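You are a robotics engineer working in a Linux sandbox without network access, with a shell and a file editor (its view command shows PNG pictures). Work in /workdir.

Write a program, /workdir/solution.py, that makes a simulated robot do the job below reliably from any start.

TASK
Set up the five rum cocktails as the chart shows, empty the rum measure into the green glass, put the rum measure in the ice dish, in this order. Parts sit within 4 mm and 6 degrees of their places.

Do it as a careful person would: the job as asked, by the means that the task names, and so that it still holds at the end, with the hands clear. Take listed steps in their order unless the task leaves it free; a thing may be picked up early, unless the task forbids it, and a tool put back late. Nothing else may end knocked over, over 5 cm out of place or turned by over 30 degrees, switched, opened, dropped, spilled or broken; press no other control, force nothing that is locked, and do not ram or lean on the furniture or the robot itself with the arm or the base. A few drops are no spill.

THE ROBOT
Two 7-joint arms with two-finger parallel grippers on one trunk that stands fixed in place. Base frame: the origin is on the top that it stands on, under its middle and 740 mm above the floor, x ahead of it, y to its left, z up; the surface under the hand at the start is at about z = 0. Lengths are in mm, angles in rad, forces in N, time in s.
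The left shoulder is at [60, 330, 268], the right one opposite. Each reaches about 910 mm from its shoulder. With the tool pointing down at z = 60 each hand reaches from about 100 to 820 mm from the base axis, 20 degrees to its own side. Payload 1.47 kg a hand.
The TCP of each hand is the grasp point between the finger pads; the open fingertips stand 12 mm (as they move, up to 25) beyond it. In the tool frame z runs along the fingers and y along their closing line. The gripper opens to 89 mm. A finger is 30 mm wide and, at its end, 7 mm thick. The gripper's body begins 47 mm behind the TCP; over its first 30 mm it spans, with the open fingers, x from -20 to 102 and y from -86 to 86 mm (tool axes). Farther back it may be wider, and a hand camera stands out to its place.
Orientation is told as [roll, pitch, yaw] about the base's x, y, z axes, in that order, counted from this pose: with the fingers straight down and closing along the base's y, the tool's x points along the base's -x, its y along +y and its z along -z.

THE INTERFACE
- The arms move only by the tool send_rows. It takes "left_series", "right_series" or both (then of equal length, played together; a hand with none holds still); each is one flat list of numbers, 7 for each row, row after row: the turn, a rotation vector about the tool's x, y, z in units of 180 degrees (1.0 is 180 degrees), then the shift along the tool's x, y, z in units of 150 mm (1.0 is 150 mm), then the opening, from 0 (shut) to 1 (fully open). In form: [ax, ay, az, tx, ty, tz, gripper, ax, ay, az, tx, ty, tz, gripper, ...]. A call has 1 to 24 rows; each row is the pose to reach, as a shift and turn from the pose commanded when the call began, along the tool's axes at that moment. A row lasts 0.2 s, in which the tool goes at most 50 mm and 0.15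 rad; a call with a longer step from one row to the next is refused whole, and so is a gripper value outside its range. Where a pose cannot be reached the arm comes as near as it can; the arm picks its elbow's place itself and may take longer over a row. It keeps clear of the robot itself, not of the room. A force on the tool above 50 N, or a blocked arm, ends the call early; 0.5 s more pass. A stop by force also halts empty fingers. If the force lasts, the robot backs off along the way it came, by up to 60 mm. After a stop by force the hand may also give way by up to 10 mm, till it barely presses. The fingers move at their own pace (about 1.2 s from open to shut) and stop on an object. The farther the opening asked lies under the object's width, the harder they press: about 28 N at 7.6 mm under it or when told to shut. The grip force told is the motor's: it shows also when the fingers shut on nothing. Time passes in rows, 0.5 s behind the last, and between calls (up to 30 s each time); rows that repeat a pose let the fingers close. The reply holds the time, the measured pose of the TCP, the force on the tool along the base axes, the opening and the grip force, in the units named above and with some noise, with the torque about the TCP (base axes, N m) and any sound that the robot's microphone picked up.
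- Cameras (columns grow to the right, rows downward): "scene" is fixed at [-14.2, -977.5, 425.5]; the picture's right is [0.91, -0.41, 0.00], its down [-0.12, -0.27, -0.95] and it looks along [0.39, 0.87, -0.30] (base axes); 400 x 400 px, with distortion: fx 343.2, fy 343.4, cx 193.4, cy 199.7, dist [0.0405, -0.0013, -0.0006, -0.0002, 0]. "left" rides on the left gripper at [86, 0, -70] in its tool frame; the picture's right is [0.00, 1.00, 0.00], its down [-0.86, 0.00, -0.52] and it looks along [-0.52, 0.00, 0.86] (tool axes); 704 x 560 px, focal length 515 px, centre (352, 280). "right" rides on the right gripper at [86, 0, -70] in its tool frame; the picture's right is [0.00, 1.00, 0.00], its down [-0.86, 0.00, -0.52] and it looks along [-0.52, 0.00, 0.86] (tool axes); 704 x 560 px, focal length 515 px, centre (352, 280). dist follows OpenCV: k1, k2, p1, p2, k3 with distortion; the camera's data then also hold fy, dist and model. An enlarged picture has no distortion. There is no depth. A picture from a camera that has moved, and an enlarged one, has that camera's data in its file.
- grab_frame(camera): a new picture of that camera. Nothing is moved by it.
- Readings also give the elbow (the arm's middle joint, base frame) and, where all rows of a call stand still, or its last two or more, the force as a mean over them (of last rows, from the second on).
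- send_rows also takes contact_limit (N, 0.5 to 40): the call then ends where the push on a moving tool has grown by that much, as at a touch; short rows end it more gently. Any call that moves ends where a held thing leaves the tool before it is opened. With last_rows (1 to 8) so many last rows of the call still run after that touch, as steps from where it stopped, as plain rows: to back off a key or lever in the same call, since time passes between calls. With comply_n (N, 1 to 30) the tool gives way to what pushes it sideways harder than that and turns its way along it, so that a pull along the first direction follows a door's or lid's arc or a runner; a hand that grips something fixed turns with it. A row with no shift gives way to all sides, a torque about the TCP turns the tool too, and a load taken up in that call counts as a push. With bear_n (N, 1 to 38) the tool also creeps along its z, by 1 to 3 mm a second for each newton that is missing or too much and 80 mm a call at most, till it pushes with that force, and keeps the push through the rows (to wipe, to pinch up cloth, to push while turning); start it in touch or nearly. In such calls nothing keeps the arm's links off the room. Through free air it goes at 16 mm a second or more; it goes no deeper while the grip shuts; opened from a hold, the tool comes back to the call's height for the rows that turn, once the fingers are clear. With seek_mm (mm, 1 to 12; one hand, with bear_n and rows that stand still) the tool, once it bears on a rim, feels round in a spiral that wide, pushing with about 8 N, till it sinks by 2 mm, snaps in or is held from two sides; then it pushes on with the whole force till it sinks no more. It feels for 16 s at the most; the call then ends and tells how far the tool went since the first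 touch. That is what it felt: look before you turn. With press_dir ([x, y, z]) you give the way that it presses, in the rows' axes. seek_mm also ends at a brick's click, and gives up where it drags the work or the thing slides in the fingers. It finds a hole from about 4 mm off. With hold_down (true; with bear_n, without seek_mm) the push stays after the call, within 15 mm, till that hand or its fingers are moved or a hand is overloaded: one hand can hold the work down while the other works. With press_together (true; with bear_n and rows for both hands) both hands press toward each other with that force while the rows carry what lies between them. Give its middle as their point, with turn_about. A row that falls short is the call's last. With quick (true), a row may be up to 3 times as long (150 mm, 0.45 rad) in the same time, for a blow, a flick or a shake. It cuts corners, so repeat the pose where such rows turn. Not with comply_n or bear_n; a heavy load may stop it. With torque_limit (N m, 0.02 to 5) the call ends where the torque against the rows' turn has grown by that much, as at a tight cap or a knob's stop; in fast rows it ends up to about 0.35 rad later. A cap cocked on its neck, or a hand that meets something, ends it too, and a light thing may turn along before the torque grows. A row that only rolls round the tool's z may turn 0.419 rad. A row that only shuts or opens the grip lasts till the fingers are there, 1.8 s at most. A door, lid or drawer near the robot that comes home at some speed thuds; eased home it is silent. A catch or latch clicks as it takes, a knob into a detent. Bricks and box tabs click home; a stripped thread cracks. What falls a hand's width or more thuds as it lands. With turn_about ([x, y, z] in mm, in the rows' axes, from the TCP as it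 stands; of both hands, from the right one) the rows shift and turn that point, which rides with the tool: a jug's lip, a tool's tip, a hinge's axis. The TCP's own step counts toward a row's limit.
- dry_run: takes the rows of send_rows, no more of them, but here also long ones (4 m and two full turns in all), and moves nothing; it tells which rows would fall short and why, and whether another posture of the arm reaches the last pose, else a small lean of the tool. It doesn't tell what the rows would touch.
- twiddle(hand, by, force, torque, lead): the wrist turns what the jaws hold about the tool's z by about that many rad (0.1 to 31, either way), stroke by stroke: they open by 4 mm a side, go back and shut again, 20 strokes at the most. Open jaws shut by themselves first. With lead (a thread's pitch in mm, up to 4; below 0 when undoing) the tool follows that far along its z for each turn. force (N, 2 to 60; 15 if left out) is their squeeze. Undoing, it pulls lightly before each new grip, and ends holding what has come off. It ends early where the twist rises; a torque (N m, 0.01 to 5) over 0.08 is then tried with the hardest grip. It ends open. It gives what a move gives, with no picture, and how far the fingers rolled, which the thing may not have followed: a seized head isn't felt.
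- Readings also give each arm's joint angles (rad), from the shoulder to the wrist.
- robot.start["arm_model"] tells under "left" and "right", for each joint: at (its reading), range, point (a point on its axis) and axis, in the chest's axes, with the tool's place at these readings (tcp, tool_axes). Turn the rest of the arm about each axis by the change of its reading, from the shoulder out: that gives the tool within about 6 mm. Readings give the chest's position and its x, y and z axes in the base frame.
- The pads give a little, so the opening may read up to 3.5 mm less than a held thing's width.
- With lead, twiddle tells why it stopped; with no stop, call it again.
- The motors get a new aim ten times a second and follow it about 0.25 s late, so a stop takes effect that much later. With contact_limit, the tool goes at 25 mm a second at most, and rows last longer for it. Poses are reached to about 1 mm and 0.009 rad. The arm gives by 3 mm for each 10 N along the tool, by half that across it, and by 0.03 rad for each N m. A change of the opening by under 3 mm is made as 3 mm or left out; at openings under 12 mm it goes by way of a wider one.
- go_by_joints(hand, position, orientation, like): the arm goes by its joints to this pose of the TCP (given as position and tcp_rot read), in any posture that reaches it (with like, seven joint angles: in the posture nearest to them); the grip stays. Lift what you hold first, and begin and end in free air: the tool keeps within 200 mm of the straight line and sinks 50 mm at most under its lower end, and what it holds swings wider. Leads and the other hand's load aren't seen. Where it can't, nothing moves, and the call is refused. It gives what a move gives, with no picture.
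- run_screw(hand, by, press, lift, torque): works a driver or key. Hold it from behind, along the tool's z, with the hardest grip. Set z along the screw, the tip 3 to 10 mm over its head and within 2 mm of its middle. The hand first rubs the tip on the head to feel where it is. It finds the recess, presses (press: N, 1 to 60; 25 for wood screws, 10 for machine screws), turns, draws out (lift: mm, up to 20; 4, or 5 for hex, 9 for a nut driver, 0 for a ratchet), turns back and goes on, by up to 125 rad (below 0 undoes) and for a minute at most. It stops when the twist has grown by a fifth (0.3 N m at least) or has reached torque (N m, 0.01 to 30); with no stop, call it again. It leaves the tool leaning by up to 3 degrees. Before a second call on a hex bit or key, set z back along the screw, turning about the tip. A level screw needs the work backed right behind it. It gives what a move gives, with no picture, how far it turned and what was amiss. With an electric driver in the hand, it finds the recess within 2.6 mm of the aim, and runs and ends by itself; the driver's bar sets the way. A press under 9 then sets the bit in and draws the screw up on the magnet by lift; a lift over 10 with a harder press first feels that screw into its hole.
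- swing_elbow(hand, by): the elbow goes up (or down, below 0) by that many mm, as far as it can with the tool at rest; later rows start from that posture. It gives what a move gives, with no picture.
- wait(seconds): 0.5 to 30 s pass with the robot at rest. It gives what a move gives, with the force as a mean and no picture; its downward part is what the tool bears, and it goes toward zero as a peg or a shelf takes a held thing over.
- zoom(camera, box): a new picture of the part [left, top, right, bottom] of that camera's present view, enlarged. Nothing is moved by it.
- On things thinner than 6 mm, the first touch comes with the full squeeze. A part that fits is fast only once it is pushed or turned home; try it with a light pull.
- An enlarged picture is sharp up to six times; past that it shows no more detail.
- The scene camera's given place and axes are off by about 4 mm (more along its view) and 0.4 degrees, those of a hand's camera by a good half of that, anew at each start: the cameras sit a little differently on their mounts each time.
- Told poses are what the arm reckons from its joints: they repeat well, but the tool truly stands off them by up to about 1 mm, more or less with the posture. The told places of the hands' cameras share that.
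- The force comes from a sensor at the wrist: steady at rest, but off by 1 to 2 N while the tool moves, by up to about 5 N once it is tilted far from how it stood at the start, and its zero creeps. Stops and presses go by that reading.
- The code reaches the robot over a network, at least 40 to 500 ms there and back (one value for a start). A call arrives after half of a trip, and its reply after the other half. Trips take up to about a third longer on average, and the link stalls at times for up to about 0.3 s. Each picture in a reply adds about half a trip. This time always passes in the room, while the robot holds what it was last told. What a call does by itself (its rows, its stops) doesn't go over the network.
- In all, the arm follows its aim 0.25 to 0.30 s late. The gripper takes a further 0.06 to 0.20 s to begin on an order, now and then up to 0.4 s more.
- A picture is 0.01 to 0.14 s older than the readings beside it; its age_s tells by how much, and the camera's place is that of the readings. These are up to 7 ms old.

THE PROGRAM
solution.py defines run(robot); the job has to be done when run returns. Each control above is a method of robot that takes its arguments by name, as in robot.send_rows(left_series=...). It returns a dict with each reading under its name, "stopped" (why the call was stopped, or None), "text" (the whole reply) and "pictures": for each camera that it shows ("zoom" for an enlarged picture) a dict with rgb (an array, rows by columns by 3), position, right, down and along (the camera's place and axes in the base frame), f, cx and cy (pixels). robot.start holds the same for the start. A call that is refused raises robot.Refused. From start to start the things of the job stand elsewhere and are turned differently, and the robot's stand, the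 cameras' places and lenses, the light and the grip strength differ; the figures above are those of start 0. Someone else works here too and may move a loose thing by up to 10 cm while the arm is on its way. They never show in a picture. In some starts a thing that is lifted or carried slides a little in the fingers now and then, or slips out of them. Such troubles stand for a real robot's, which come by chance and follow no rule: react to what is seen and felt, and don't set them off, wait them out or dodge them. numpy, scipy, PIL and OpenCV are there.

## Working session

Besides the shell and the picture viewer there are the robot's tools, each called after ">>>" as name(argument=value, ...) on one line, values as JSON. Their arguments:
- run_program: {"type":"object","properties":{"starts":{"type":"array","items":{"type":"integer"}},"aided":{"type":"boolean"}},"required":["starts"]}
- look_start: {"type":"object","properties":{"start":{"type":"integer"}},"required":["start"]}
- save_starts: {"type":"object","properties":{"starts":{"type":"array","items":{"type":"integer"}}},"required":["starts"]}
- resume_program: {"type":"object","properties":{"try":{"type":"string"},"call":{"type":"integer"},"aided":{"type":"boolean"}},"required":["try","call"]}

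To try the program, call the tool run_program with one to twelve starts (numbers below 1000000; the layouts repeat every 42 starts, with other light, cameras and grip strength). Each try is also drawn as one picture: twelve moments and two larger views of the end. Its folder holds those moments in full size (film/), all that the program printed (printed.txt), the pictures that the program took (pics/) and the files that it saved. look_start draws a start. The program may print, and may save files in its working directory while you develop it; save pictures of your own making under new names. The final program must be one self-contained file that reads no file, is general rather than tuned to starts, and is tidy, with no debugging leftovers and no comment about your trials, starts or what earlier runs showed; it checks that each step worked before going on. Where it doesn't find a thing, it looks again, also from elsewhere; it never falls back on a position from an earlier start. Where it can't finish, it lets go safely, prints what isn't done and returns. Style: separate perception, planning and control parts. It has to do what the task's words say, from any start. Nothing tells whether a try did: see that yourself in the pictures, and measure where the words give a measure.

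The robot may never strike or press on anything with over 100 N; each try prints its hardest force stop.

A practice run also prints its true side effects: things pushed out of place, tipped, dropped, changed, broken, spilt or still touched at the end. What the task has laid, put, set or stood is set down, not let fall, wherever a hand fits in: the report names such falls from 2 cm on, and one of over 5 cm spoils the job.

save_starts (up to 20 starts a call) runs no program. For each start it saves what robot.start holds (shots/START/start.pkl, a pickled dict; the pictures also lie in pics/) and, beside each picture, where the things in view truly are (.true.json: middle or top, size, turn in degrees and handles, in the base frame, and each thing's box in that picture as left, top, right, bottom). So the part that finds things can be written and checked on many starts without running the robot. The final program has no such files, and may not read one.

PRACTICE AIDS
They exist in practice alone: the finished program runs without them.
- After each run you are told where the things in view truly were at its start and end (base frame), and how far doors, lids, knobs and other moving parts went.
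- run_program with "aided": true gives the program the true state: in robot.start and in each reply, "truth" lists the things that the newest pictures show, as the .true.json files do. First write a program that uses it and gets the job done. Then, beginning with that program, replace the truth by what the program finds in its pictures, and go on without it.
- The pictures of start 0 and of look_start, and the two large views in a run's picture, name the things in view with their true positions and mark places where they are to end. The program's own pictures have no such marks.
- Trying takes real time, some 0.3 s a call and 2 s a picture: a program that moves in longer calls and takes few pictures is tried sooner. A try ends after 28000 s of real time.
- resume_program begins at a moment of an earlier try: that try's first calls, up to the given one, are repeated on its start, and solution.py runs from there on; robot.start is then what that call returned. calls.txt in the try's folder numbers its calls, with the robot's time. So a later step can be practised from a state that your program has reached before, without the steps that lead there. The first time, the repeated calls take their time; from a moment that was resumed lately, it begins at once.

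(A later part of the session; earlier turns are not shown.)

```bash
cd /workdir; ls; wc -l final_v2.py solution.py; ls src src_bak11
```

```text
final_v1.py
final_v2.py
layouts.pkl
pics
runs
shots
solution.py
src
src_bak1
src_bak10
src_bak11
src_bak2
src_bak3
src_bak4
src_bak5
src_bak6
src_bak7
src_bak8
src_bak9
start0
tmp
tools
  2216 final_v2.py
  1503 solution.py
  3719 total
src:
1_facts.py
2a_core.py
2b_find.py
3_planning.py
4_control.py
5_job.py
9_dev.py

src_bak11:
1_facts.py
2a_core.py
2b_find.py
3_planning.py
4_control.py
5_job.py
9_dev.py
```

```bash
cd /workdir; cp final_v2.py solution.py; diff src_bak11/3_planning.py src/3_planning.py; diff src_bak11/5_job.py src/5_job.py; diff src_bak11/1_facts.py src/1_facts.py; diff src_bak11/4_control.py src/4_control.py
```

```text
10,12c10,11
< POUR_PATH = (  # the tip in degrees, and how far the lip is inside and above the glass's rim
<     (22, 11, 42), (32, 12, 30), (45, 13, 20),
<     (60, 14, 16), (75, 15, 14), (90, 17, 14), (105, 20, 14),
---
> POUR_PATH = (  # the tip in degrees, how far the lip is short of the glass's middle and over its rim
>     (22, 13, 47), (32, 12, 34), (45, 11, 22), (60, 10, 17), (75, 9, 14), (90, 9, 14), (105, 8, 14),
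13a13
> POUR_ASIDE = 9.0  # the stream passes beside the glass's middle, as it would push the fruit
156c156
< def rank(arm, room, candidates, opening, load=None):
---
> def rank(arm, room, candidates, opening, load=None, costs=0.0):
173c173
<              - 0.05 * twist - 0.1 * bend - doubt)
---
>              - 0.05 * twist - 0.1 * bend - doubt - costs)
308,309c308,309
< def pouring(foot, level, onward, glass):
<     """Poses that tip the held measure toward `onward` over a glass, its lip coming down as it tips.
---
> def pouring(foot, level, onward, rim):
>     """Poses that tip the held measure toward `onward`, its lip coming down toward a spot `rim`.
315c315
<     for tip, inside, above in POUR_PATH:
---
>     for tip, short, above in POUR_PATH:
317c317
<         spot = glass.foot + (inside - RIM_RADIUS) * onward + (GLASS_HEIGHT + above) * UP
---
>         spot = rim - short * onward + above * UP
322c322,330
< def ways_to_pour(arm, room, hold, tilt, glass):
---
> def lifted(room, poses, spheres):
>     """The poses, each raised till the spheres are about 8 mm clear of the room."""
>     for _ in range(2):
>         lifts = np.maximum(8 - room.gap(spheres_at(poses, spheres)), 0)
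>         poses = [pose.shifted(lift * UP) for pose, lift in zip(poses, lifts)]
>     return poses
> 
> 
> def ways_to_pour(arm, room, hold, tilt, glass, to_fruit):
324c332
<     beside the upright, which helps near a column."""
---
>     beside the upright, which helps near a column. It had better not pour toward the fruit."""
330,341c338,350
<     ways = []
<     for skew in (0, 0.3, -0.3, 0.55, -0.55):
<         candidates = []
<         for heading in ANY_HEADING:
<             onward = -np.sign(tilt) * bearing(heading + skew)
<             poses = pouring(foot, aimed(heading, tilt), onward, glass)
<             lift = max(8 - room.gap(spheres_at(poses, spheres)).min(), 0)
<             if lift < 16:
<                 candidates.append([pose.shifted(lift * UP) for pose in poses])
<         for way in rank(arm, room, candidates, hold.width, np.array(load)):
<             ways.append(Way(way.poses, way.merit - 0.5 * abs(skew)))
<     return sorted(ways, key=lambda way: -way.merit)
---
>     candidates, costs = [], []
>     for skew, heading in product((0, 0.3, -0.3, 0.55, -0.55), ANY_HEADING):
>         onward = -np.sign(tilt) * bearing(heading + skew)
>         left = np.cross(UP, onward)
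>         rim = glass.foot + GLASS_HEIGHT * UP - np.copysign(POUR_ASIDE, left @ to_fruit) * left
>         lowest = pouring(foot, aimed(heading, tilt), onward, rim)
>         poses = lifted(room, lowest, spheres)
>         if max(pose.place[2] - low.place[2] for pose, low in zip(poses, lowest)) < 18:
>             candidates.append(poses)
>             costs.append(1.3 * skew**2 + 0.2 * max(onward @ to_fruit, 0) ** 4)
>             DEBUG[id(poses)] = skew, round(np.degrees(np.arctan2(left @ to_fruit, onward @ to_fruit))), np.array([p.place[2] - l.place[2] for p, l in zip(poses, lowest)]).round()  #dev
>     return rank(arm, room, candidates, hold.width, np.array(load), np.array(costs))
> DEBUG = {}  #dev
25a26
>         self.compared = []  # the pairs of colours whose glasses have been told apart close up
117c118,119
<         """Glare may have let two glasses be taken for each other from afar."""
---
>         """Glare shifts hues. If a close view shows another glass's colour, both glasses are
>         looked at from several sides, and get the colours that suit them best."""
119,122c121,137
<         shown = self.world.get(f"{COLOURS[votes.argmax()]} glass")
<         if votes.max() > 10 and shown is not glass and not (shown.served or glass.served):
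<             glass.colour, shown.colour = shown.colour, glass.colour
<             raise Trouble(f"that is the {glass.name}")
---
>         other = self.world.get(f"{COLOURS[votes.argmax()]} glass")
>         pair = {glass.colour, other.colour}
>         settled = other is glass or other.served or glass.served or pair in self.compared
>         if votes.max() > 10 and not settled:
>             if self.leaning(glass, other.colour) + self.leaning(other, glass.colour) > 0:
>                 glass.colour, other.colour = other.colour, glass.colour
>             self.compared.append(pair)
>             raise Trouble(f"the {glass.name} had to be told from the {other.name}")
> 
>     def leaning(self, glass, colour):
>         """How much more a glass looks like a colour than like the one that it is taken for."""
>         views = [view for tilt in (0.2, CAMERA_SLANT, 0.9)
>                  for view in self.look_at(glass.foot + GLASS_HEIGHT * UP, 245, tilt)
>                  if self.correct(view, glass)]
>         likeness = colour_likeness(views, glass)
>         print("  likeness", glass.name, len(views), likeness, [colour_votes(v, glass).round().tolist() for v in views])  #dev
>         return likeness[colour] - likeness[glass.colour]
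317a333
>         poses = lifted(Room(self.world, [grasp.thing]), poses, hand_spheres(grasp.hold.width))
348,350c364,367
<             stages = [] if world.measure_empty else [lambda *how: ways_to_pour(*how, glass)]
<             stages.append(lambda *how: ways_to(*how, floor(), 0))
<             grasp = self.take([measure], stages, **GENTLY)
---
>             to_fruit = bearing(world.get("board").yaw + FRUIT_BEARING)
>             stages = [lambda *how: ways_to_pour(*how, glass, to_fruit),
>                       lambda *how: ways_to(*how, floor(), 0)]
>             grasp = self.take([measure], stages[1:] if world.measure_empty else stages, **GENTLY)
```

```bash
cd /workdir; sed -n 1,330p final_v2.py
```

```text
"""Five rum cocktails: glasses onto the tasting board, ice, fruit, then the rum.

The file has five parts: facts and geometry, perception, planning, control, and the job.
Lengths are in mm, angles in rad and forces in N; places are in the robot's base frame.
"""
from collections import Counter
from copy import copy
from dataclasses import dataclass, replace
from functools import cached_property
from itertools import islice, product

import cv2
import numpy as np
from scipy import optimize
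from scipy.spatial.transform import Rotation

# ======================================================================================
# Facts and geometry
# ======================================================================================

# The chart, in the order of the names on the board: glass, fruit, and the turn of the ice
# block against the board as the top view draws it (None: no ice).
CHART = (
    ("green", "lime", np.radians(0)),
    ("blue", "lime", np.radians(25)),
    ("orange", "orange", np.radians(50)),
    ("yellow", "pineapple", None),
    ("red", "lemon", None),
)
COLOURS = tuple(row[0] for row in CHART)
STANDING = ("board", "dish", "rack", "measure", *(f"{colour} glass" for colour in COLOURS))
NEEDED = Counter([*STANDING, *(row[1] for row in CHART),
                  *("ice" for row in CHART if row[2] is not None)])
FRUIT_BEARING = np.radians(30)  # where on the rim the top view draws the fruit

BOARD_HALF, BOARD_TOP = (240.0, 56.0), 22.0
WELL_PITCH, WELL_OFFSET, WELL_RADIUS, WELL_FLOOR = 92.0, 12.0, 26.8, 13.0
LABEL_OFFSET, LABEL_HALF = -40.0, (42.0, 9.6)
GLASS_HEIGHT, GLASS_RADIUS, RIM_RADIUS = 82.0, 29.0, 27.9
FOOT_RADIUS, GLASS_FLOOR = 25.5, 14.5
ICE_SIDE = 31.0
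DISH_HALF, DISH_TOP, DISH_FLOOR = 67.5, 14.0, 4.0
MEASURE_HEIGHT, MEASURE_RADIUS, MEASURE_FOOT_RADIUS = 56.0, 21.5, 17.0
RACK_HALF, RACK_TOP, RACK_FLOOR, RACK_PITCH = (34.0, 88.0), 17.0, 5.0, 34.0
FRUIT_THICKNESS, SLIT_RADIUS = 7.0, 26.9  # the latter: where the slit goes over a glass's wall
FRUIT_SIZES = {  # width, height and depth of the slit
    "lime": (44.0, 43.0, 24.5),
    "lemon": (50.0, 49.0, 27.5),
    "orange": (56.0, 55.0, 30.5),
    "pineapple": (50.0, 44.0, 24.0),
}
VESSELS = {  # height, and the radii of the rim and of the foot
    "glass": (GLASS_HEIGHT, GLASS_RADIUS, FOOT_RADIUS),
    "measure": (MEASURE_HEIGHT, MEASURE_RADIUS, MEASURE_FOOT_RADIUS),
}
VESSEL_SIZE = 45.0  # about that of either
HOLDERS = {"ice": "dish", **dict.fromkeys(FRUIT_SIZES, "rack")}

COUNTER = np.array([310.0, 0.0, 0.0]), (300.0, 860.0)  # middle and span of where things may be
CHART_FOOT, CHART_LEAN, CHART_HEIGHT = 500.0, np.radians(20), 265.0  # the charts stand behind this

FULL_OPENING, FINGER_WIDTH = 88.9, 30.0
CAMERA_PLACE = np.array([85.7, 0.2, -70.6])  # in the tool's axes
CAMERA_SLANT = 0.544  # between the camera's view and the fingers
TOOL_DOWN = np.diag([-1.0, 1.0, -1.0])
UP = np.array([0.0, 0.0, 1.0])


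class Trouble(Exception):
    """A step did not work out."""


def wrap(angle, period=2 * np.pi):
    return (angle + period / 2) % period - period / 2


def bearing(angle):
    """The level unit vector (or vectors) at this angle."""
    return np.stack([np.cos(angle), np.sin(angle), np.zeros_like(angle, float)], -1)


def upright(yaw):
    """The axes (columns) of something that stands upright."""
    return np.stack([bearing(yaw), bearing(yaw + np.pi / 2), UP], 1)


def yaw_of(axes):
    return float(np.arctan2(-axes[0, 1], axes[1, 1]))


def level_distance(a, b):
    return float(np.hypot(a[0] - b[0], a[1] - b[1]))


def at_height(point, z):
    return np.array([point[0], point[1], z], float)


def tip_reach(opening):
    """How far the fingertips stand beyond the TCP; they swing on parallel links."""
    return float(np.sqrt(55.0**2 - (opening / 2 - 9.0) ** 2) - 30.0)


@dataclass(frozen=True)
class Pose:
    """A pose of the TCP. The camera looks toward `heading`; a positive `tilt` raises the camera
    over the fingers; `roll` takes the closing line out of level."""

    place: np.ndarray
    heading: float
    tilt: float = 0.0
    roll: float = 0.0

    @staticmethod
    def of(place, axes):
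        return Pose(place, *Rotation.from_matrix(axes @ TOOL_DOWN).as_euler("ZYX"))

    @cached_property
    def axes(self):
        return Rotation.from_euler("ZYX", self.angles).as_matrix() @ TOOL_DOWN

    @property
    def angles(self):
        return np.array([self.heading, self.tilt, self.roll])

    def shifted(self, by):
        return replace(self, place=self.place + by)

    def raised_to(self, z):
        return replace(self, place=at_height(self.place, z))

    def bringing(self, tool_point, target):
        """This pose, shifted so that a point given in the tool's axes is at the target."""
        return replace(self, place=target - self.axes @ tool_point)


def aimed(heading, tilt=0.0, roll=0.0):
    return Pose(np.zeros(3), heading, tilt, roll)


@dataclass(eq=False)
class Thing:
    """Something on the counter: the middle of its underside, and its turn."""

    kind: str
    foot: np.ndarray
    yaw: float = 0.0
    colour: str = None  # of a glass
    served: bool = False  # it is on the board, or in or on a glass there
    lean: float = 0.0  # of a vessel that has fallen over, with its mouth toward the yaw
    slot: int = None  # of fruit: where in the rack it stands, or stood

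    @property
    def name(self):
        return f"{self.colour} glass" if self.colour else self.kind

    @property
    def shape(self):
        return f"lying {self.kind}" if self.lean else self.kind

    @property
    def axes(self):
        return Rotation.from_euler("ZY", [self.yaw, self.lean]).as_matrix()

    def point(self, x, y, z=0.0):
        return self.foot + self.axes @ (x, y, z)

    def placed(self, points):
        """Points that are given in the thing's own axes."""
        return self.foot + points @ self.axes.T

    def fallen_over(self):
        """This vessel lying on its side."""
        height, radius, foot_radius = VESSELS[self.kind]
        return replace(self, foot=self.foot + foot_radius * UP, served=False,
                       lean=np.pi / 2 - (radius - foot_radius) / height)

    @property
    def middle(self):
        """The middle of the outline."""
        return self.point(0, 0, VESSELS[self.kind][0] / 2) if self.lean else self.foot

    @property
    def outline(self):
        """Half length, half width and corner radius as seen from above, and the top's height."""
        if self.kind in VESSELS:
            height, radius, _ = VESSELS[self.kind]
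            shape = (height / 2, radius, 0, radius + 4) if self.lean else (0, 0, radius, height)
        elif self.kind in FRUIT_SIZES:
            width, height, _ = FRUIT_SIZES[self.kind]
            shape = width / 2, FRUIT_THICKNESS / 2, 0, height
        else:
            shape = {"board": (*BOARD_HALF, 0, BOARD_TOP), "rack": (*RACK_HALF, 0, RACK_TOP),
                     "dish": (DISH_HALF, DISH_HALF, 0, DISH_TOP),
                     "ice": (ICE_SIDE / 2, ICE_SIDE / 2, 0, ICE_SIDE)}[self.kind]
        return *shape[:3], self.foot[2] + shape[3]

    def gap_to(self, point):
        """How far a point is from the thing as seen from above; 0 over it."""
        half_x, half_y, radius, _ = self.outline
        beyond = np.abs((point - self.middle) @ upright(self.yaw))[:2] - (half_x, half_y)
        return max(float(np.linalg.norm(np.maximum(beyond, 0))) - radius, 0.0)


class World:
    """What is known about the things on the counter."""

    def __init__(self):
        self.things = []
        self.last_seen = {}  # things that have gone missing, by name
        self.failed_grips = []  # their poses; something unknown may be in the way there
        self.measure_empty = False

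    def get(self, name):
        return next((thing for thing in self.things if thing.name == name), None)

    def loose(self, name):
        """The things of this name that have not been served yet."""
        return [thing for thing in self.things if thing.name == name and not thing.served]

    def unserved(self, name):
        """How many things of this name are still to be served."""
        return NEEDED[name] - sum(thing.served for thing in self.things if thing.name == name)

    def lacks(self, names):
        """Those of the names of which a thing has gone missing, or is needed and not at hand."""
        return [name for name in names
                if name in self.last_seen or (self.unserved(name) and not self.loose(name))]

    def well(self, colour):
        along = (COLOURS.index(colour) - 2) * WELL_PITCH
        return self.get("board").point(along, WELL_OFFSET, WELL_FLOOR)

    def holder(self, thing):
        """The dish or the rack, for ice or fruit that is still in it."""
        holder = self.get(HOLDERS.get(thing.kind))
        return holder if holder and not thing.served and holder.gap_to(thing.foot) == 0 else None

    def floor_at(self, point, size):
        """The height of what would carry a small thing of this size at a place."""
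        board, dish = self.get("board"), self.get("dish")
        if board and board.gap_to(point) < size / 3:
            off_well = min(level_distance(point, self.well(colour)) for colour in COLOURS)
            return WELL_FLOOR if off_well < WELL_RADIUS - size / 2 else BOARD_TOP
        return DISH_FLOOR if dish and dish.gap_to(point) == 0 else 0.0

    def load_of(self, thing):
        """What lies in the dish or the rack, or has been served on the board."""
        if thing.kind == "board":
            return [other for other in self.things if other.served]
        return [other for other in self.things if self.holder(other) is thing]

    def served_with(self, glass, kind):
        """The ice in a glass, or the fruit on it."""
        return next((thing for thing in self.things if thing.served and thing.kind == kind
                     and level_distance(thing.foot, glass.foot) < WELL_PITCH / 2), None)

    def move(self, thing, found):
        """A thing has been seen better, or elsewhere; its load goes along with it."""
        for moved in [*self.load_of(thing), thing]:
            moved.foot = found.point(*(moved.foot - thing.foot) @ upright(thing.yaw))
            moved.yaw += found.yaw - thing.yaw

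    def forget(self, thing):
        """A thing is not where it was thought to be. A holder and its load go together."""
        holder = self.holder(thing) or thing
        for gone in [holder, *self.load_of(holder), thing]:
            if gone in self.things and (gone is thing or not gone.served):
                self.things.remove(gone)
                self.last_seen[gone.name] = gone
        self.last_seen[thing.name] = thing

    def add(self, thing):
        was = self.last_seen.pop(thing.name, None)
        if was and thing.kind == "board":
            self.move(was, thing)
        if was and thing.kind == "rack":  # its two ends look alike
            thing.yaw = was.yaw + wrap(thing.yaw - was.yaw, np.pi)
        self.things.append(thing)


# ======================================================================================
# Perception
# ======================================================================================


def ring(radius, z, x=0.0, y=0.0, corners=48):
    return radius * bearing(np.arange(corners) * 2 * np.pi / corners) + [x, y, z]


def plate(half, z, x=0.0, y=0.0, rounding=0.0):
    """The corners of a level rectangle."""
    round_ = ring(rounding, z, x, y, 32)
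    angles = (np.arange(32) + 0.5) * np.pi / 16
    return round_ + np.sign(bearing(angles)) * [half[0] - rounding, half[1] - rounding, 0]


def box(xs, ys, zs):
    return np.array([(x, y, z) for x in xs for y in ys for z in zs], float)


@dataclass
class Camera:
    """A hand's camera: its place and its axes (rows: right, down, along) in the tool's axes."""

    place: np.ndarray
    axes: np.ndarray
    focal: float
    middle: np.ndarray

    @staticmethod
    def as_told(picture, tcp, tool):
        axes = np.array([picture[name] for name in ("right", "down", "along")])
        return Camera(tool.T @ (picture["position"] - tcp), axes @ tool, picture["f"],
                      np.array([picture["cx"], picture["cy"]]) - 0.5)


class View:
    """A picture of a hand's camera, and where it was taken from."""

    def __init__(self, rgb, camera, tcp, tool):
        self.camera, self.tcp, self.tool = camera, tcp, tool
        self.eye, self.axes = tcp + tool @ camera.place, camera.axes @ tool.T
        self.rgb = cv2.GaussianBlur(np.asarray(rgb, np.float32), (0, 0), 0.6)
        self.clear = np.pad(np.ones(np.subtract(self.rgb.shape[:2], 4), np.float32), 2)

    def project(self, points):
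        """The pixels of points; those behind the camera come to lie far outside the picture."""
        seen = (points - self.eye) @ self.axes.T
        rays = seen[..., :2] / np.maximum(seen[..., 2:], 1.0)
```

```bash
cd /workdir; cat src/5_job.py
```

```text
# ======================================================================================
# The job
# ======================================================================================

SURVEYS = (  # the spots of the left half over which the camera is held, and its height there
    ([(330, 70), (280, 270), (340, 470), (290, 660)], 520),
    ([(240, 100), (400, 200), (220, 420), (400, 560), (260, 700)], 440),
)
VIEWPOINTS = (  # for a search about one place: the camera's distance and the hand's tilt
    (430, CAMERA_SLANT), (400, 0.2), (400, 0.9), (300, 0.1), (330, 0.7),
)
TRIES = 6


class Bartender:
    def __init__(self, robot):
        self.hands = [Hand(robot, "left"), Hand(robot, "right")]
        self.mishaps = Trouble, robot.Refused
        self.world = World()
        self.grasp = None  # of what is being carried
        self.spilt = False
        self.searches = Counter()  # by the name of what was missing
        self.vain_searches = 0
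        self.compared = []  # the pairs of colours whose glasses have been told apart close up

    def make_ready(self, hand):
        """Get the other arm out of the way, and this one over the counter."""
        room = Room(self.world)
        for other in self.hands:
            if other is not hand:
                other.park(room)
        hand.get_ready(room)

    # ---- looking

    def look_at(self, point, distance, tilt=CAMERA_SLANT, headings=ANY_HEADING):
        """A view of a point by the hand on its side, else by the other; none if neither can.
        For a close view, the hand that is already over the counter comes first."""
        room, close = Room(self.world), distance < 300
        for hand in sorted(self.hands, key=lambda h: (close and h.parked, -h.outward * point[1])):
            ways = ways_to_look(hand.arm, room, point, distance, tilt, headings)
            if ways:
                self.make_ready(hand)
                hand.opening = FULL_OPENING
                if hand.travel(ways, room):
                    return [hand.look()]
        return []

    def look_around(self, near, repeats):
        """Yield sets of views with the area that they cover: first about a place, if one is
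        given, then of the whole counter. A repeated search begins from another viewpoint."""
        if near is not None:
            spot = at_height(near, 0)
            first, second, third = np.roll(VIEWPOINTS, -repeats, 0)[:3]
            views = self.look_at(spot, *first)
            yield views, (spot, 140.0)
            yield views + self.look_at(spot, *second) + self.look_at(spot, *third), (spot, 230.0)
        for spots, height in SURVEYS:
            views = []
            for side, (x, y) in product((1, -1), spots):
                spot = np.array([x, side * y, 0.0])
                views += self.look_at(spot, height, headings=[side * np.pi / 2])
            yield views, COUNTER

    def find(self, *names):
        """Make sure that it is known where the things of these names are."""
        world = self.world
        missing = world.lacks(names)
        if not missing:
            return
        first = missing[0]
        if self.vain_searches >= 3:
            raise Trouble(f"the search for the {first} is given up")
        was = world.last_seen.get(first) or world.get(HOLDERS.get(first))
        self.searches[first] += 1
        for views, area in self.look_around(was and was.foot, self.searches[first] - 1):
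            if views:
                complete(world, views, area)
            print("found", "; ".join(f"{t.name} {t.foot[0]:.0f} {t.foot[1]:.0f} {np.degrees(t.yaw):.0f}" for t in world.things if not t.served))  #dev
            if len(views) > 1:
                for name in world.lacks(names):
                    self.look_closer(find_fallen(world, views, area, name))
            if not world.lacks(names):
                return
        self.vain_searches += 1
        raise Trouble(f"there is no sign of the {' or the '.join(world.lacks(names))}")

    def look_closer(self, guesses):
        """Add to the world the first of the guesses that a close view bears out."""
        for guess in guesses:
            views = self.look_at(at_height(guess.middle, max(guess.outline[3], 60)), 245)
            if any(self.correct(view, guess) for view in views):
                self.world.add(guess)
                return

    def correct(self, view, thing):
        """Correct a thing's place by a close view. Returns whether the view shows it there."""
        if thing.kind == "board":
            for served in self.world.load_of(thing):
                view.hide(served.placed(body_of(served)))
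        found = in_sight(view, thing) and locate(view, thing)
        if found:
            self.world.move(thing, found)
        return bool(found)

    def confirm(self, view, thing):
        """Like `correct`, but a thing that should show and does not has gone missing."""
        seen = self.correct(view, thing)
        if not seen and in_sight(view, thing) and not dazzled(view, thing):
            self.world.forget(thing)
            raise Trouble(f"the {thing.name} is not where it was")
        print("  out of sight", thing.name) if not seen else 0  #dev
        return seen

    def confirm_colour(self, view, glass):
        """Glare shifts hues. If a close view shows another glass's colour, both glasses are
        looked at from several sides, and get the colours that suit them best."""
        votes = colour_votes(view, glass)
        other = self.world.get(f"{COLOURS[votes.argmax()]} glass")
        pair = {glass.colour, other.colour}
        settled = other is glass or other.served or glass.served or pair in self.compared
        if votes.max() > 10 and not settled:
            if self.leaning(glass, other.colour) + self.leaning(other, glass.colour) > 0:
                glass.colour, other.colour = other.colour, glass.colour
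            self.compared.append(pair)
            raise Trouble(f"the {glass.name} had to be told from the {other.name}")

    def leaning(self, glass, colour):
        """How much more a glass looks like a colour than like the one that it is taken for."""
        views = [view for tilt in (0.2, CAMERA_SLANT, 0.9)
                 for view in self.look_at(glass.foot + GLASS_HEIGHT * UP, 245, tilt)
                 if self.correct(view, glass)]
        likeness = colour_likeness(views, glass)
        print("  likeness", glass.name, len(views), likeness, [colour_votes(v, glass).round().tolist() for v in views])  #dev
        return likeness[colour] - likeness[glass.colour]

    def check(self, hand, thing):
        """Make sure that a thing stands where it was let go, looking from elsewhere if need be."""
        if not self.correct(hand.look(), thing):
            middle = at_height(thing.middle, thing.outline[3])
            views = (view for tilt in (0.3, 0.0, 0.6) for view in self.look_at(middle, 260, tilt))
            if not any(self.correct(view, thing) for view in views):
                self.world.forget(thing)
                raise Trouble(f"the {thing.name} is not where it was let go")

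    # ---- taking, carrying and setting down

    def arrange(self, things, stages):
        """The best plan that the robot agrees to, with its hand made ready."""
        hands = {hand.arm: hand for hand in self.hands}
        plans = plans_for(hands, self.world, things, stages)
        for plan in sorted(plans, key=lambda plan: 0.1 * hands[plan.arm].parked - plan.merit)[:10]:
            hand, room = hands[plan.arm], Room(self.world, [plan.thing])
            self.make_ready(hand)
            if all(hand.find_route(ways, room)[0] for ways in plan.ways[::-1]):
                print("plan", hand.side, plan.tilt, round(plan.merit, 2))  #dev
                return Grasp(hand, plan)
        raise Trouble(f"neither hand can do it with the {things[0].name} where it is")

    def go_on(self, grasp, **speed):
        """Go to where the next stage begins, and return its poses."""
        poses = grasp.hand.travel(grasp.ways.pop(0), Room(self.world, [grasp.thing]), **speed)
        if not poses:
            raise Trouble(f"the {grasp.hand.side} hand finds no way")
        return poses

    def grip(self, things, stages=()):
        """Grip one of the things in a way that suits the stages that are to follow."""
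        grasp = self.arrange(things, stages)
        hand, thing, opening = grasp.hand, grasp.thing, grasp.hold.opening
        hand.set_opening(opening)
        self.go_on(grasp)
        for decisive in (self.world.holder(thing) or thing, thing):
            view = hand.look()
            self.confirm(view, decisive)
            if decisive is not thing:
                self.correct(view, thing)
            if thing.shape == "glass":
                self.confirm_colour(view, thing)
            hand.follow([hovering(grasp.pose_on(thing), opening, thing.outline[3])])
        if not grasp.close():
            self.world.failed_grips.append(grasp.pose_on(thing))
            self.world.forget(thing)
            raise Trouble(f"the fingers do not get hold of the {thing.name}")
        self.grasp = grasp
        return grasp

    def take(self, things, stages, **speed):
        grasp = self.grip(things, stages)
        grasp.hand.shift(18 * UP, step=6)
        grasp.hand.rise(**speed)
        return grasp

    def bring(self, grasp, target, spot):
        """Carry the held thing to a spot over a target, looking at the target on the way down.
        `spot` is a function, as the target's place gets corrected."""
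        self.go_on(grasp)
        grasp.inspect()
        seen = self.confirm(grasp.look(), target)
        grasp.move_to(spot())
        (self.correct if seen else self.confirm)(grasp.look(), target)

    def let_go(self, grasp, foot, opening, lift):
        """Open the fingers and draw them up and off the thing, which is now at `foot`."""
        grasp.hand.set_opening(opening)
        grasp.thing.foot, self.grasp = foot, None
        grasp.hand.shift(lift * UP, step=12)

    def put_back(self, grasp):
        """Set the held thing down on a resting place, or where it is if none is in reach."""
        hand, thing, support = grasp.hand, grasp.thing, 0.0
        room = Room(self.world, [thing])
        hand.rise(**GENTLY)
        grasp.inspect()
        can_stand = grasp.hold.can_stand(grasp.tilt)
        for goal in resting_places(hand.arm, self.world, thing, can_stand, hand.place):
            ways = ways_onto(hand.arm, room, grasp.hold, grasp.tilt, goal)
            if hand.travel(ways, room, **GENTLY):
                hand.follow([grasp.pose_on(goal).shifted(30 * UP)], contact_limit=5)
                hand.settle(grasp.foot, goal.foot + 25 * UP, (0.5, 0.5, 2))
                thing.yaw, thing.lean, support = goal.yaw, goal.lean, goal.foot[2]
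                break
        hand.lower(hand.in_base(grasp.foot)[2] + 20, 2, 3)
        self.let_go(grasp, at_height(hand.in_base(grasp.foot), support), grasp.hold.opening, 50)

    def stand_up(self, vessel):
        """Stand up a vessel that has fallen over; it may first have to be laid in the open."""
        for _ in range(3):
            if vessel.lean:
                grasp = self.take([vessel], [], **GENTLY)
                self.put_back(grasp)
                self.check(grasp.hand, vessel)
        if vessel.lean:
            raise Trouble(f"the {vessel.name} is still on its side")

    def recover(self):
        """After a mishap, get the hands empty and up."""
        grasp = self.grasp
        if grasp and grasp.hand.holds(grasp.hold.width):
            self.put_back(grasp)
        elif grasp:
            thing, foot, self.grasp = grasp.thing, grasp.hand.in_base(grasp.foot), None
            thing.foot, thing.lean = at_height(foot, self.world.floor_at(foot, VESSEL_SIZE)), 0.0
            self.world.forget(thing)
            grasp.hand.rest(1.5)
            grasp.hand.look()  #dev
        for hand in self.hands:
            hand.rise()

    # ---- the steps

    def place_glass(self, colour):
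        """Returns the glass, standing in its well."""
        world = self.world
        self.find(*STANDING)
        glass = world.get(f"{colour} glass")
        self.stand_up(glass)
        if not glass.served and level_distance(glass.foot, world.well(colour)) > 3.5:
            grasp = self.take([glass], [lambda *how: ways_to(*how, world.well(colour), 0)])
            self.bring(grasp, world.get("board"), lambda: world.well(colour) + 20 * UP)
            groping = Groping(box(*[np.linspace(-5, 5, 21)] * 2, (0,)), 1.4, 1.2)
            grasp.insert(world.well(colour), BOARD_TOP - WELL_FLOOR, groping, (0.4, 0.4, 1.5), 3.0)
            self.let_go(grasp, world.well(colour), 70, 55)
            self.check(grasp.hand, glass)
            if level_distance(glass.foot, world.well(colour)) > 3.5:
                raise Trouble(f"the {glass.name} is not in its well")
        glass.served = True
        return glass

    def lower_ice_into(self, glass, yaw):
        """Let a block go as deep in the glass as the fingers reach. Returns the block."""
        if not self.world.loose("ice"):
            raise Trouble("there is no ice left")
        grasp = self.take(self.world.loose("ice"), [lambda arm, room, hold, tilt: ways_to(
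            arm, Room(self.world, [glass]), hold, tilt, ice_release(glass, tilt), yaw)])
        hand, block = grasp.hand, grasp.thing
        self.bring(grasp, glass, lambda: glass.foot + (GLASS_HEIGHT + 10) * UP)
        hand.settle(grasp.foot, glass.foot + (GLASS_HEIGHT + 7) * UP, (0.8, 0.8, 1.0))
        release = ice_release(glass, grasp.tilt)
        if hand.lower(grasp.height_over(release), 2, 3):
            print("  touched", hand.in_base(grasp.foot) - release)  #dev
            hand.shift(1.0 * UP)
        if grasp.height_over(release) > 9 or not hand.holds(ICE_SIDE):
            raise Trouble("the ice does not go into the glass")
        self.let_go(grasp, glass.foot + GLASS_FLOOR * UP, 35, 45)
        block.yaw, block.served = yaw, True
        self.check(hand, block)
        return block

    def add_ice(self, colour, turn):
        """If the block has turned as it fell, its glass is turned to make up for that."""
        glass = self.place_glass(colour)
        self.find("ice")
        yaw = self.world.get("board").yaw + turn
        block = self.world.served_with(glass, "ice") or self.lower_ice_into(glass, yaw)
        for _ in range(2):
            for view in self.look_at(glass.foot + GLASS_HEIGHT * UP, 210):
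                if self.correct(view, block):
                    block.yaw = ice_yaw(view, block)
            error = wrap(yaw - block.yaw, np.pi / 2)
            if abs(error) < np.radians(3):
                break
            print("  TURN", np.degrees(error))  #dev
            grasp = self.grip([glass])
            grasp.turn(error)
            block.yaw = yaw
            self.let_go(grasp, glass.foot, 70, 75)

    def garnish(self, colour, kind):
        world, glass = self.world, self.place_glass(colour)
        self.find(kind)
        yaw, slit = world.get("board").yaw + FRUIT_BEARING, FRUIT_SIZES[kind][2]
        grasp = self.take(world.loose(kind), [lambda arm, room, hold, tilt: ways_to(
            arm, Room(world, [glass]), hold, tilt, fruit_seat(glass, kind, yaw), yaw)])
        self.bring(grasp, glass, lambda: fruit_seat(glass, kind, yaw) + (slit + 9) * UP)
        seat, fruit = fruit_seat(glass, kind, yaw), grasp.thing
        groping = Groping(np.outer(np.linspace(-5, 5, 101), bearing(yaw)), 1.0, 0.45)
        grasp.insert(seat, slit, groping, (0.3, 0.8, 1.0), 1.5)
        self.let_go(grasp, seat, grasp.hold.opening, 28)
        fruit.yaw, fruit.served = yaw, True
        self.check(grasp.hand, fruit)

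    def pour(self, grasp, glass):
        """The planned poses are corrected for where the glass is and how the measure sits."""
        hand, poses = grasp.hand, self.go_on(grasp, **GENTLY)
        tilt, glass_was = grasp.tilt, glass.foot
        grasp.inspect(full=True)
        self.confirm(grasp.look(), glass)
        slide = grasp.foot - grasp.hold.foot(tilt)
        poses = [pose.shifted(glass.foot - glass_was - pose.axes @ slide) for pose in poses[1:]]
        poses = lifted(Room(self.world, [grasp.thing]), poses, hand_spheres(grasp.hold.width))
        if not hand.can_follow(poses):
            raise Trouble(f"the {hand.side} hand cannot tip the measure there")
        hand.follow(poses[:1], **GENTLY)
        has_rum(v := hand.look(), held_fit(v, "measure", grasp.foot, grasp.axes, False))  #dev
        for seconds in (3, 6):
            hand.follow(poses[1:], step=6, turn=0.04)
            hand.rest(seconds)
            hand.follow(poses[-2::-1], step=15, turn=0.1)
            if not has_rum(*grasp.inspect()):
                return
        if abs(grasp.tilt - tilt) > 0.2:  # else it was tipped past level, and only drops show
            raise Trouble("the measure has turned in the fingers, and there is rum left in it")

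    def set_in_dish(self, grasp, spot):
        grasp.insert(spot, 16, Groping(np.zeros((1, 3)), 1.0, 1.0), (0.5, 0.5, 2), 2.5)
        self.let_go(grasp, spot, grasp.hold.opening, 50)
        self.check(grasp.hand, grasp.thing)

    def add_rum(self):
        """Empty the measure into the green glass and set it in the middle of the dish."""
        world, glass = self.world, self.place_glass("green")
        dish, measure = world.get("dish"), world.get("measure")

        def floor():
            return dish.point(0, 0, DISH_FLOOR)

        if measure.lean and not world.measure_empty:
            world.measure_empty = self.spilt = True
        self.stand_up(measure)
        if not world.measure_empty or level_distance(measure.foot, floor()) > 10:
            to_fruit = bearing(world.get("board").yaw + FRUIT_BEARING)
            stages = [lambda *how: ways_to_pour(*how, glass, to_fruit),
                      lambda *how: ways_to(*how, floor(), 0)]
            grasp = self.take([measure], stages[1:] if world.measure_empty else stages, **GENTLY)
            if not world.measure_empty:
                self.pour(grasp, glass)
                world.measure_empty = True
            self.bring(grasp, dish, lambda: floor() + 26 * UP)
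            self.set_in_dish(grasp, floor())
        for good_enough in (2.0, 2.5, 3.0):
            for view in self.look_at(floor() + MEASURE_HEIGHT * UP, 240):
                self.correct(view, measure)
                self.correct(view, dish)
            error = floor() - measure.foot
            print("  off middle", error)  #dev
            if np.linalg.norm(error) < good_enough:
                return
            self.set_in_dish(self.grip([measure]), measure.foot + error)
        raise Trouble("the measure is not in the middle of the dish")

    def stand_clear(self):
        for hand in self.hands:
            hand.park(Room(self.world))

    def attempt(self, step, *arguments):
        """Do a step, beginning it anew after a mishap. Returns whether it got done."""
        for _ in range(TRIES):
            try:
                self.recover()
                step(*arguments)
                return True
            except self.mishaps as trouble:
                print(f"Trouble: {trouble}.")
        return False

    def serve(self):
        """Do the rounds in order. A step that fails gets a second chance at its round's end,
        when what was in its way may be gone."""
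        rounds = [
            [(f"put the {colour} glass on the board", self.place_glass, colour)
             for colour in COLOURS],
            [(f"put ice into the {colour} glass", self.add_ice, colour, turn)
             for colour, _, turn in CHART if turn is not None],
            [(f"put the {kind} on the {colour} glass", self.garnish, colour, kind)
             for colour, kind, _ in CHART],
            [("pour the rum and put the measure into the dish", self.add_rum)],
        ]
        for steps in rounds:
            for _ in range(2):
                steps[:] = [step for step in steps if not self.attempt(*step[1:])]
            if steps:
                break
        self.attempt(self.stand_clear)
        undone = [step[0] for steps in rounds for step in steps]
        undone += ["get the rum into the green glass: it was spilt"] * self.spilt
        print("Not done: " + "; ".join(undone) if undone else "All done.")


def run(robot):
    Bartender(robot).serve()
```

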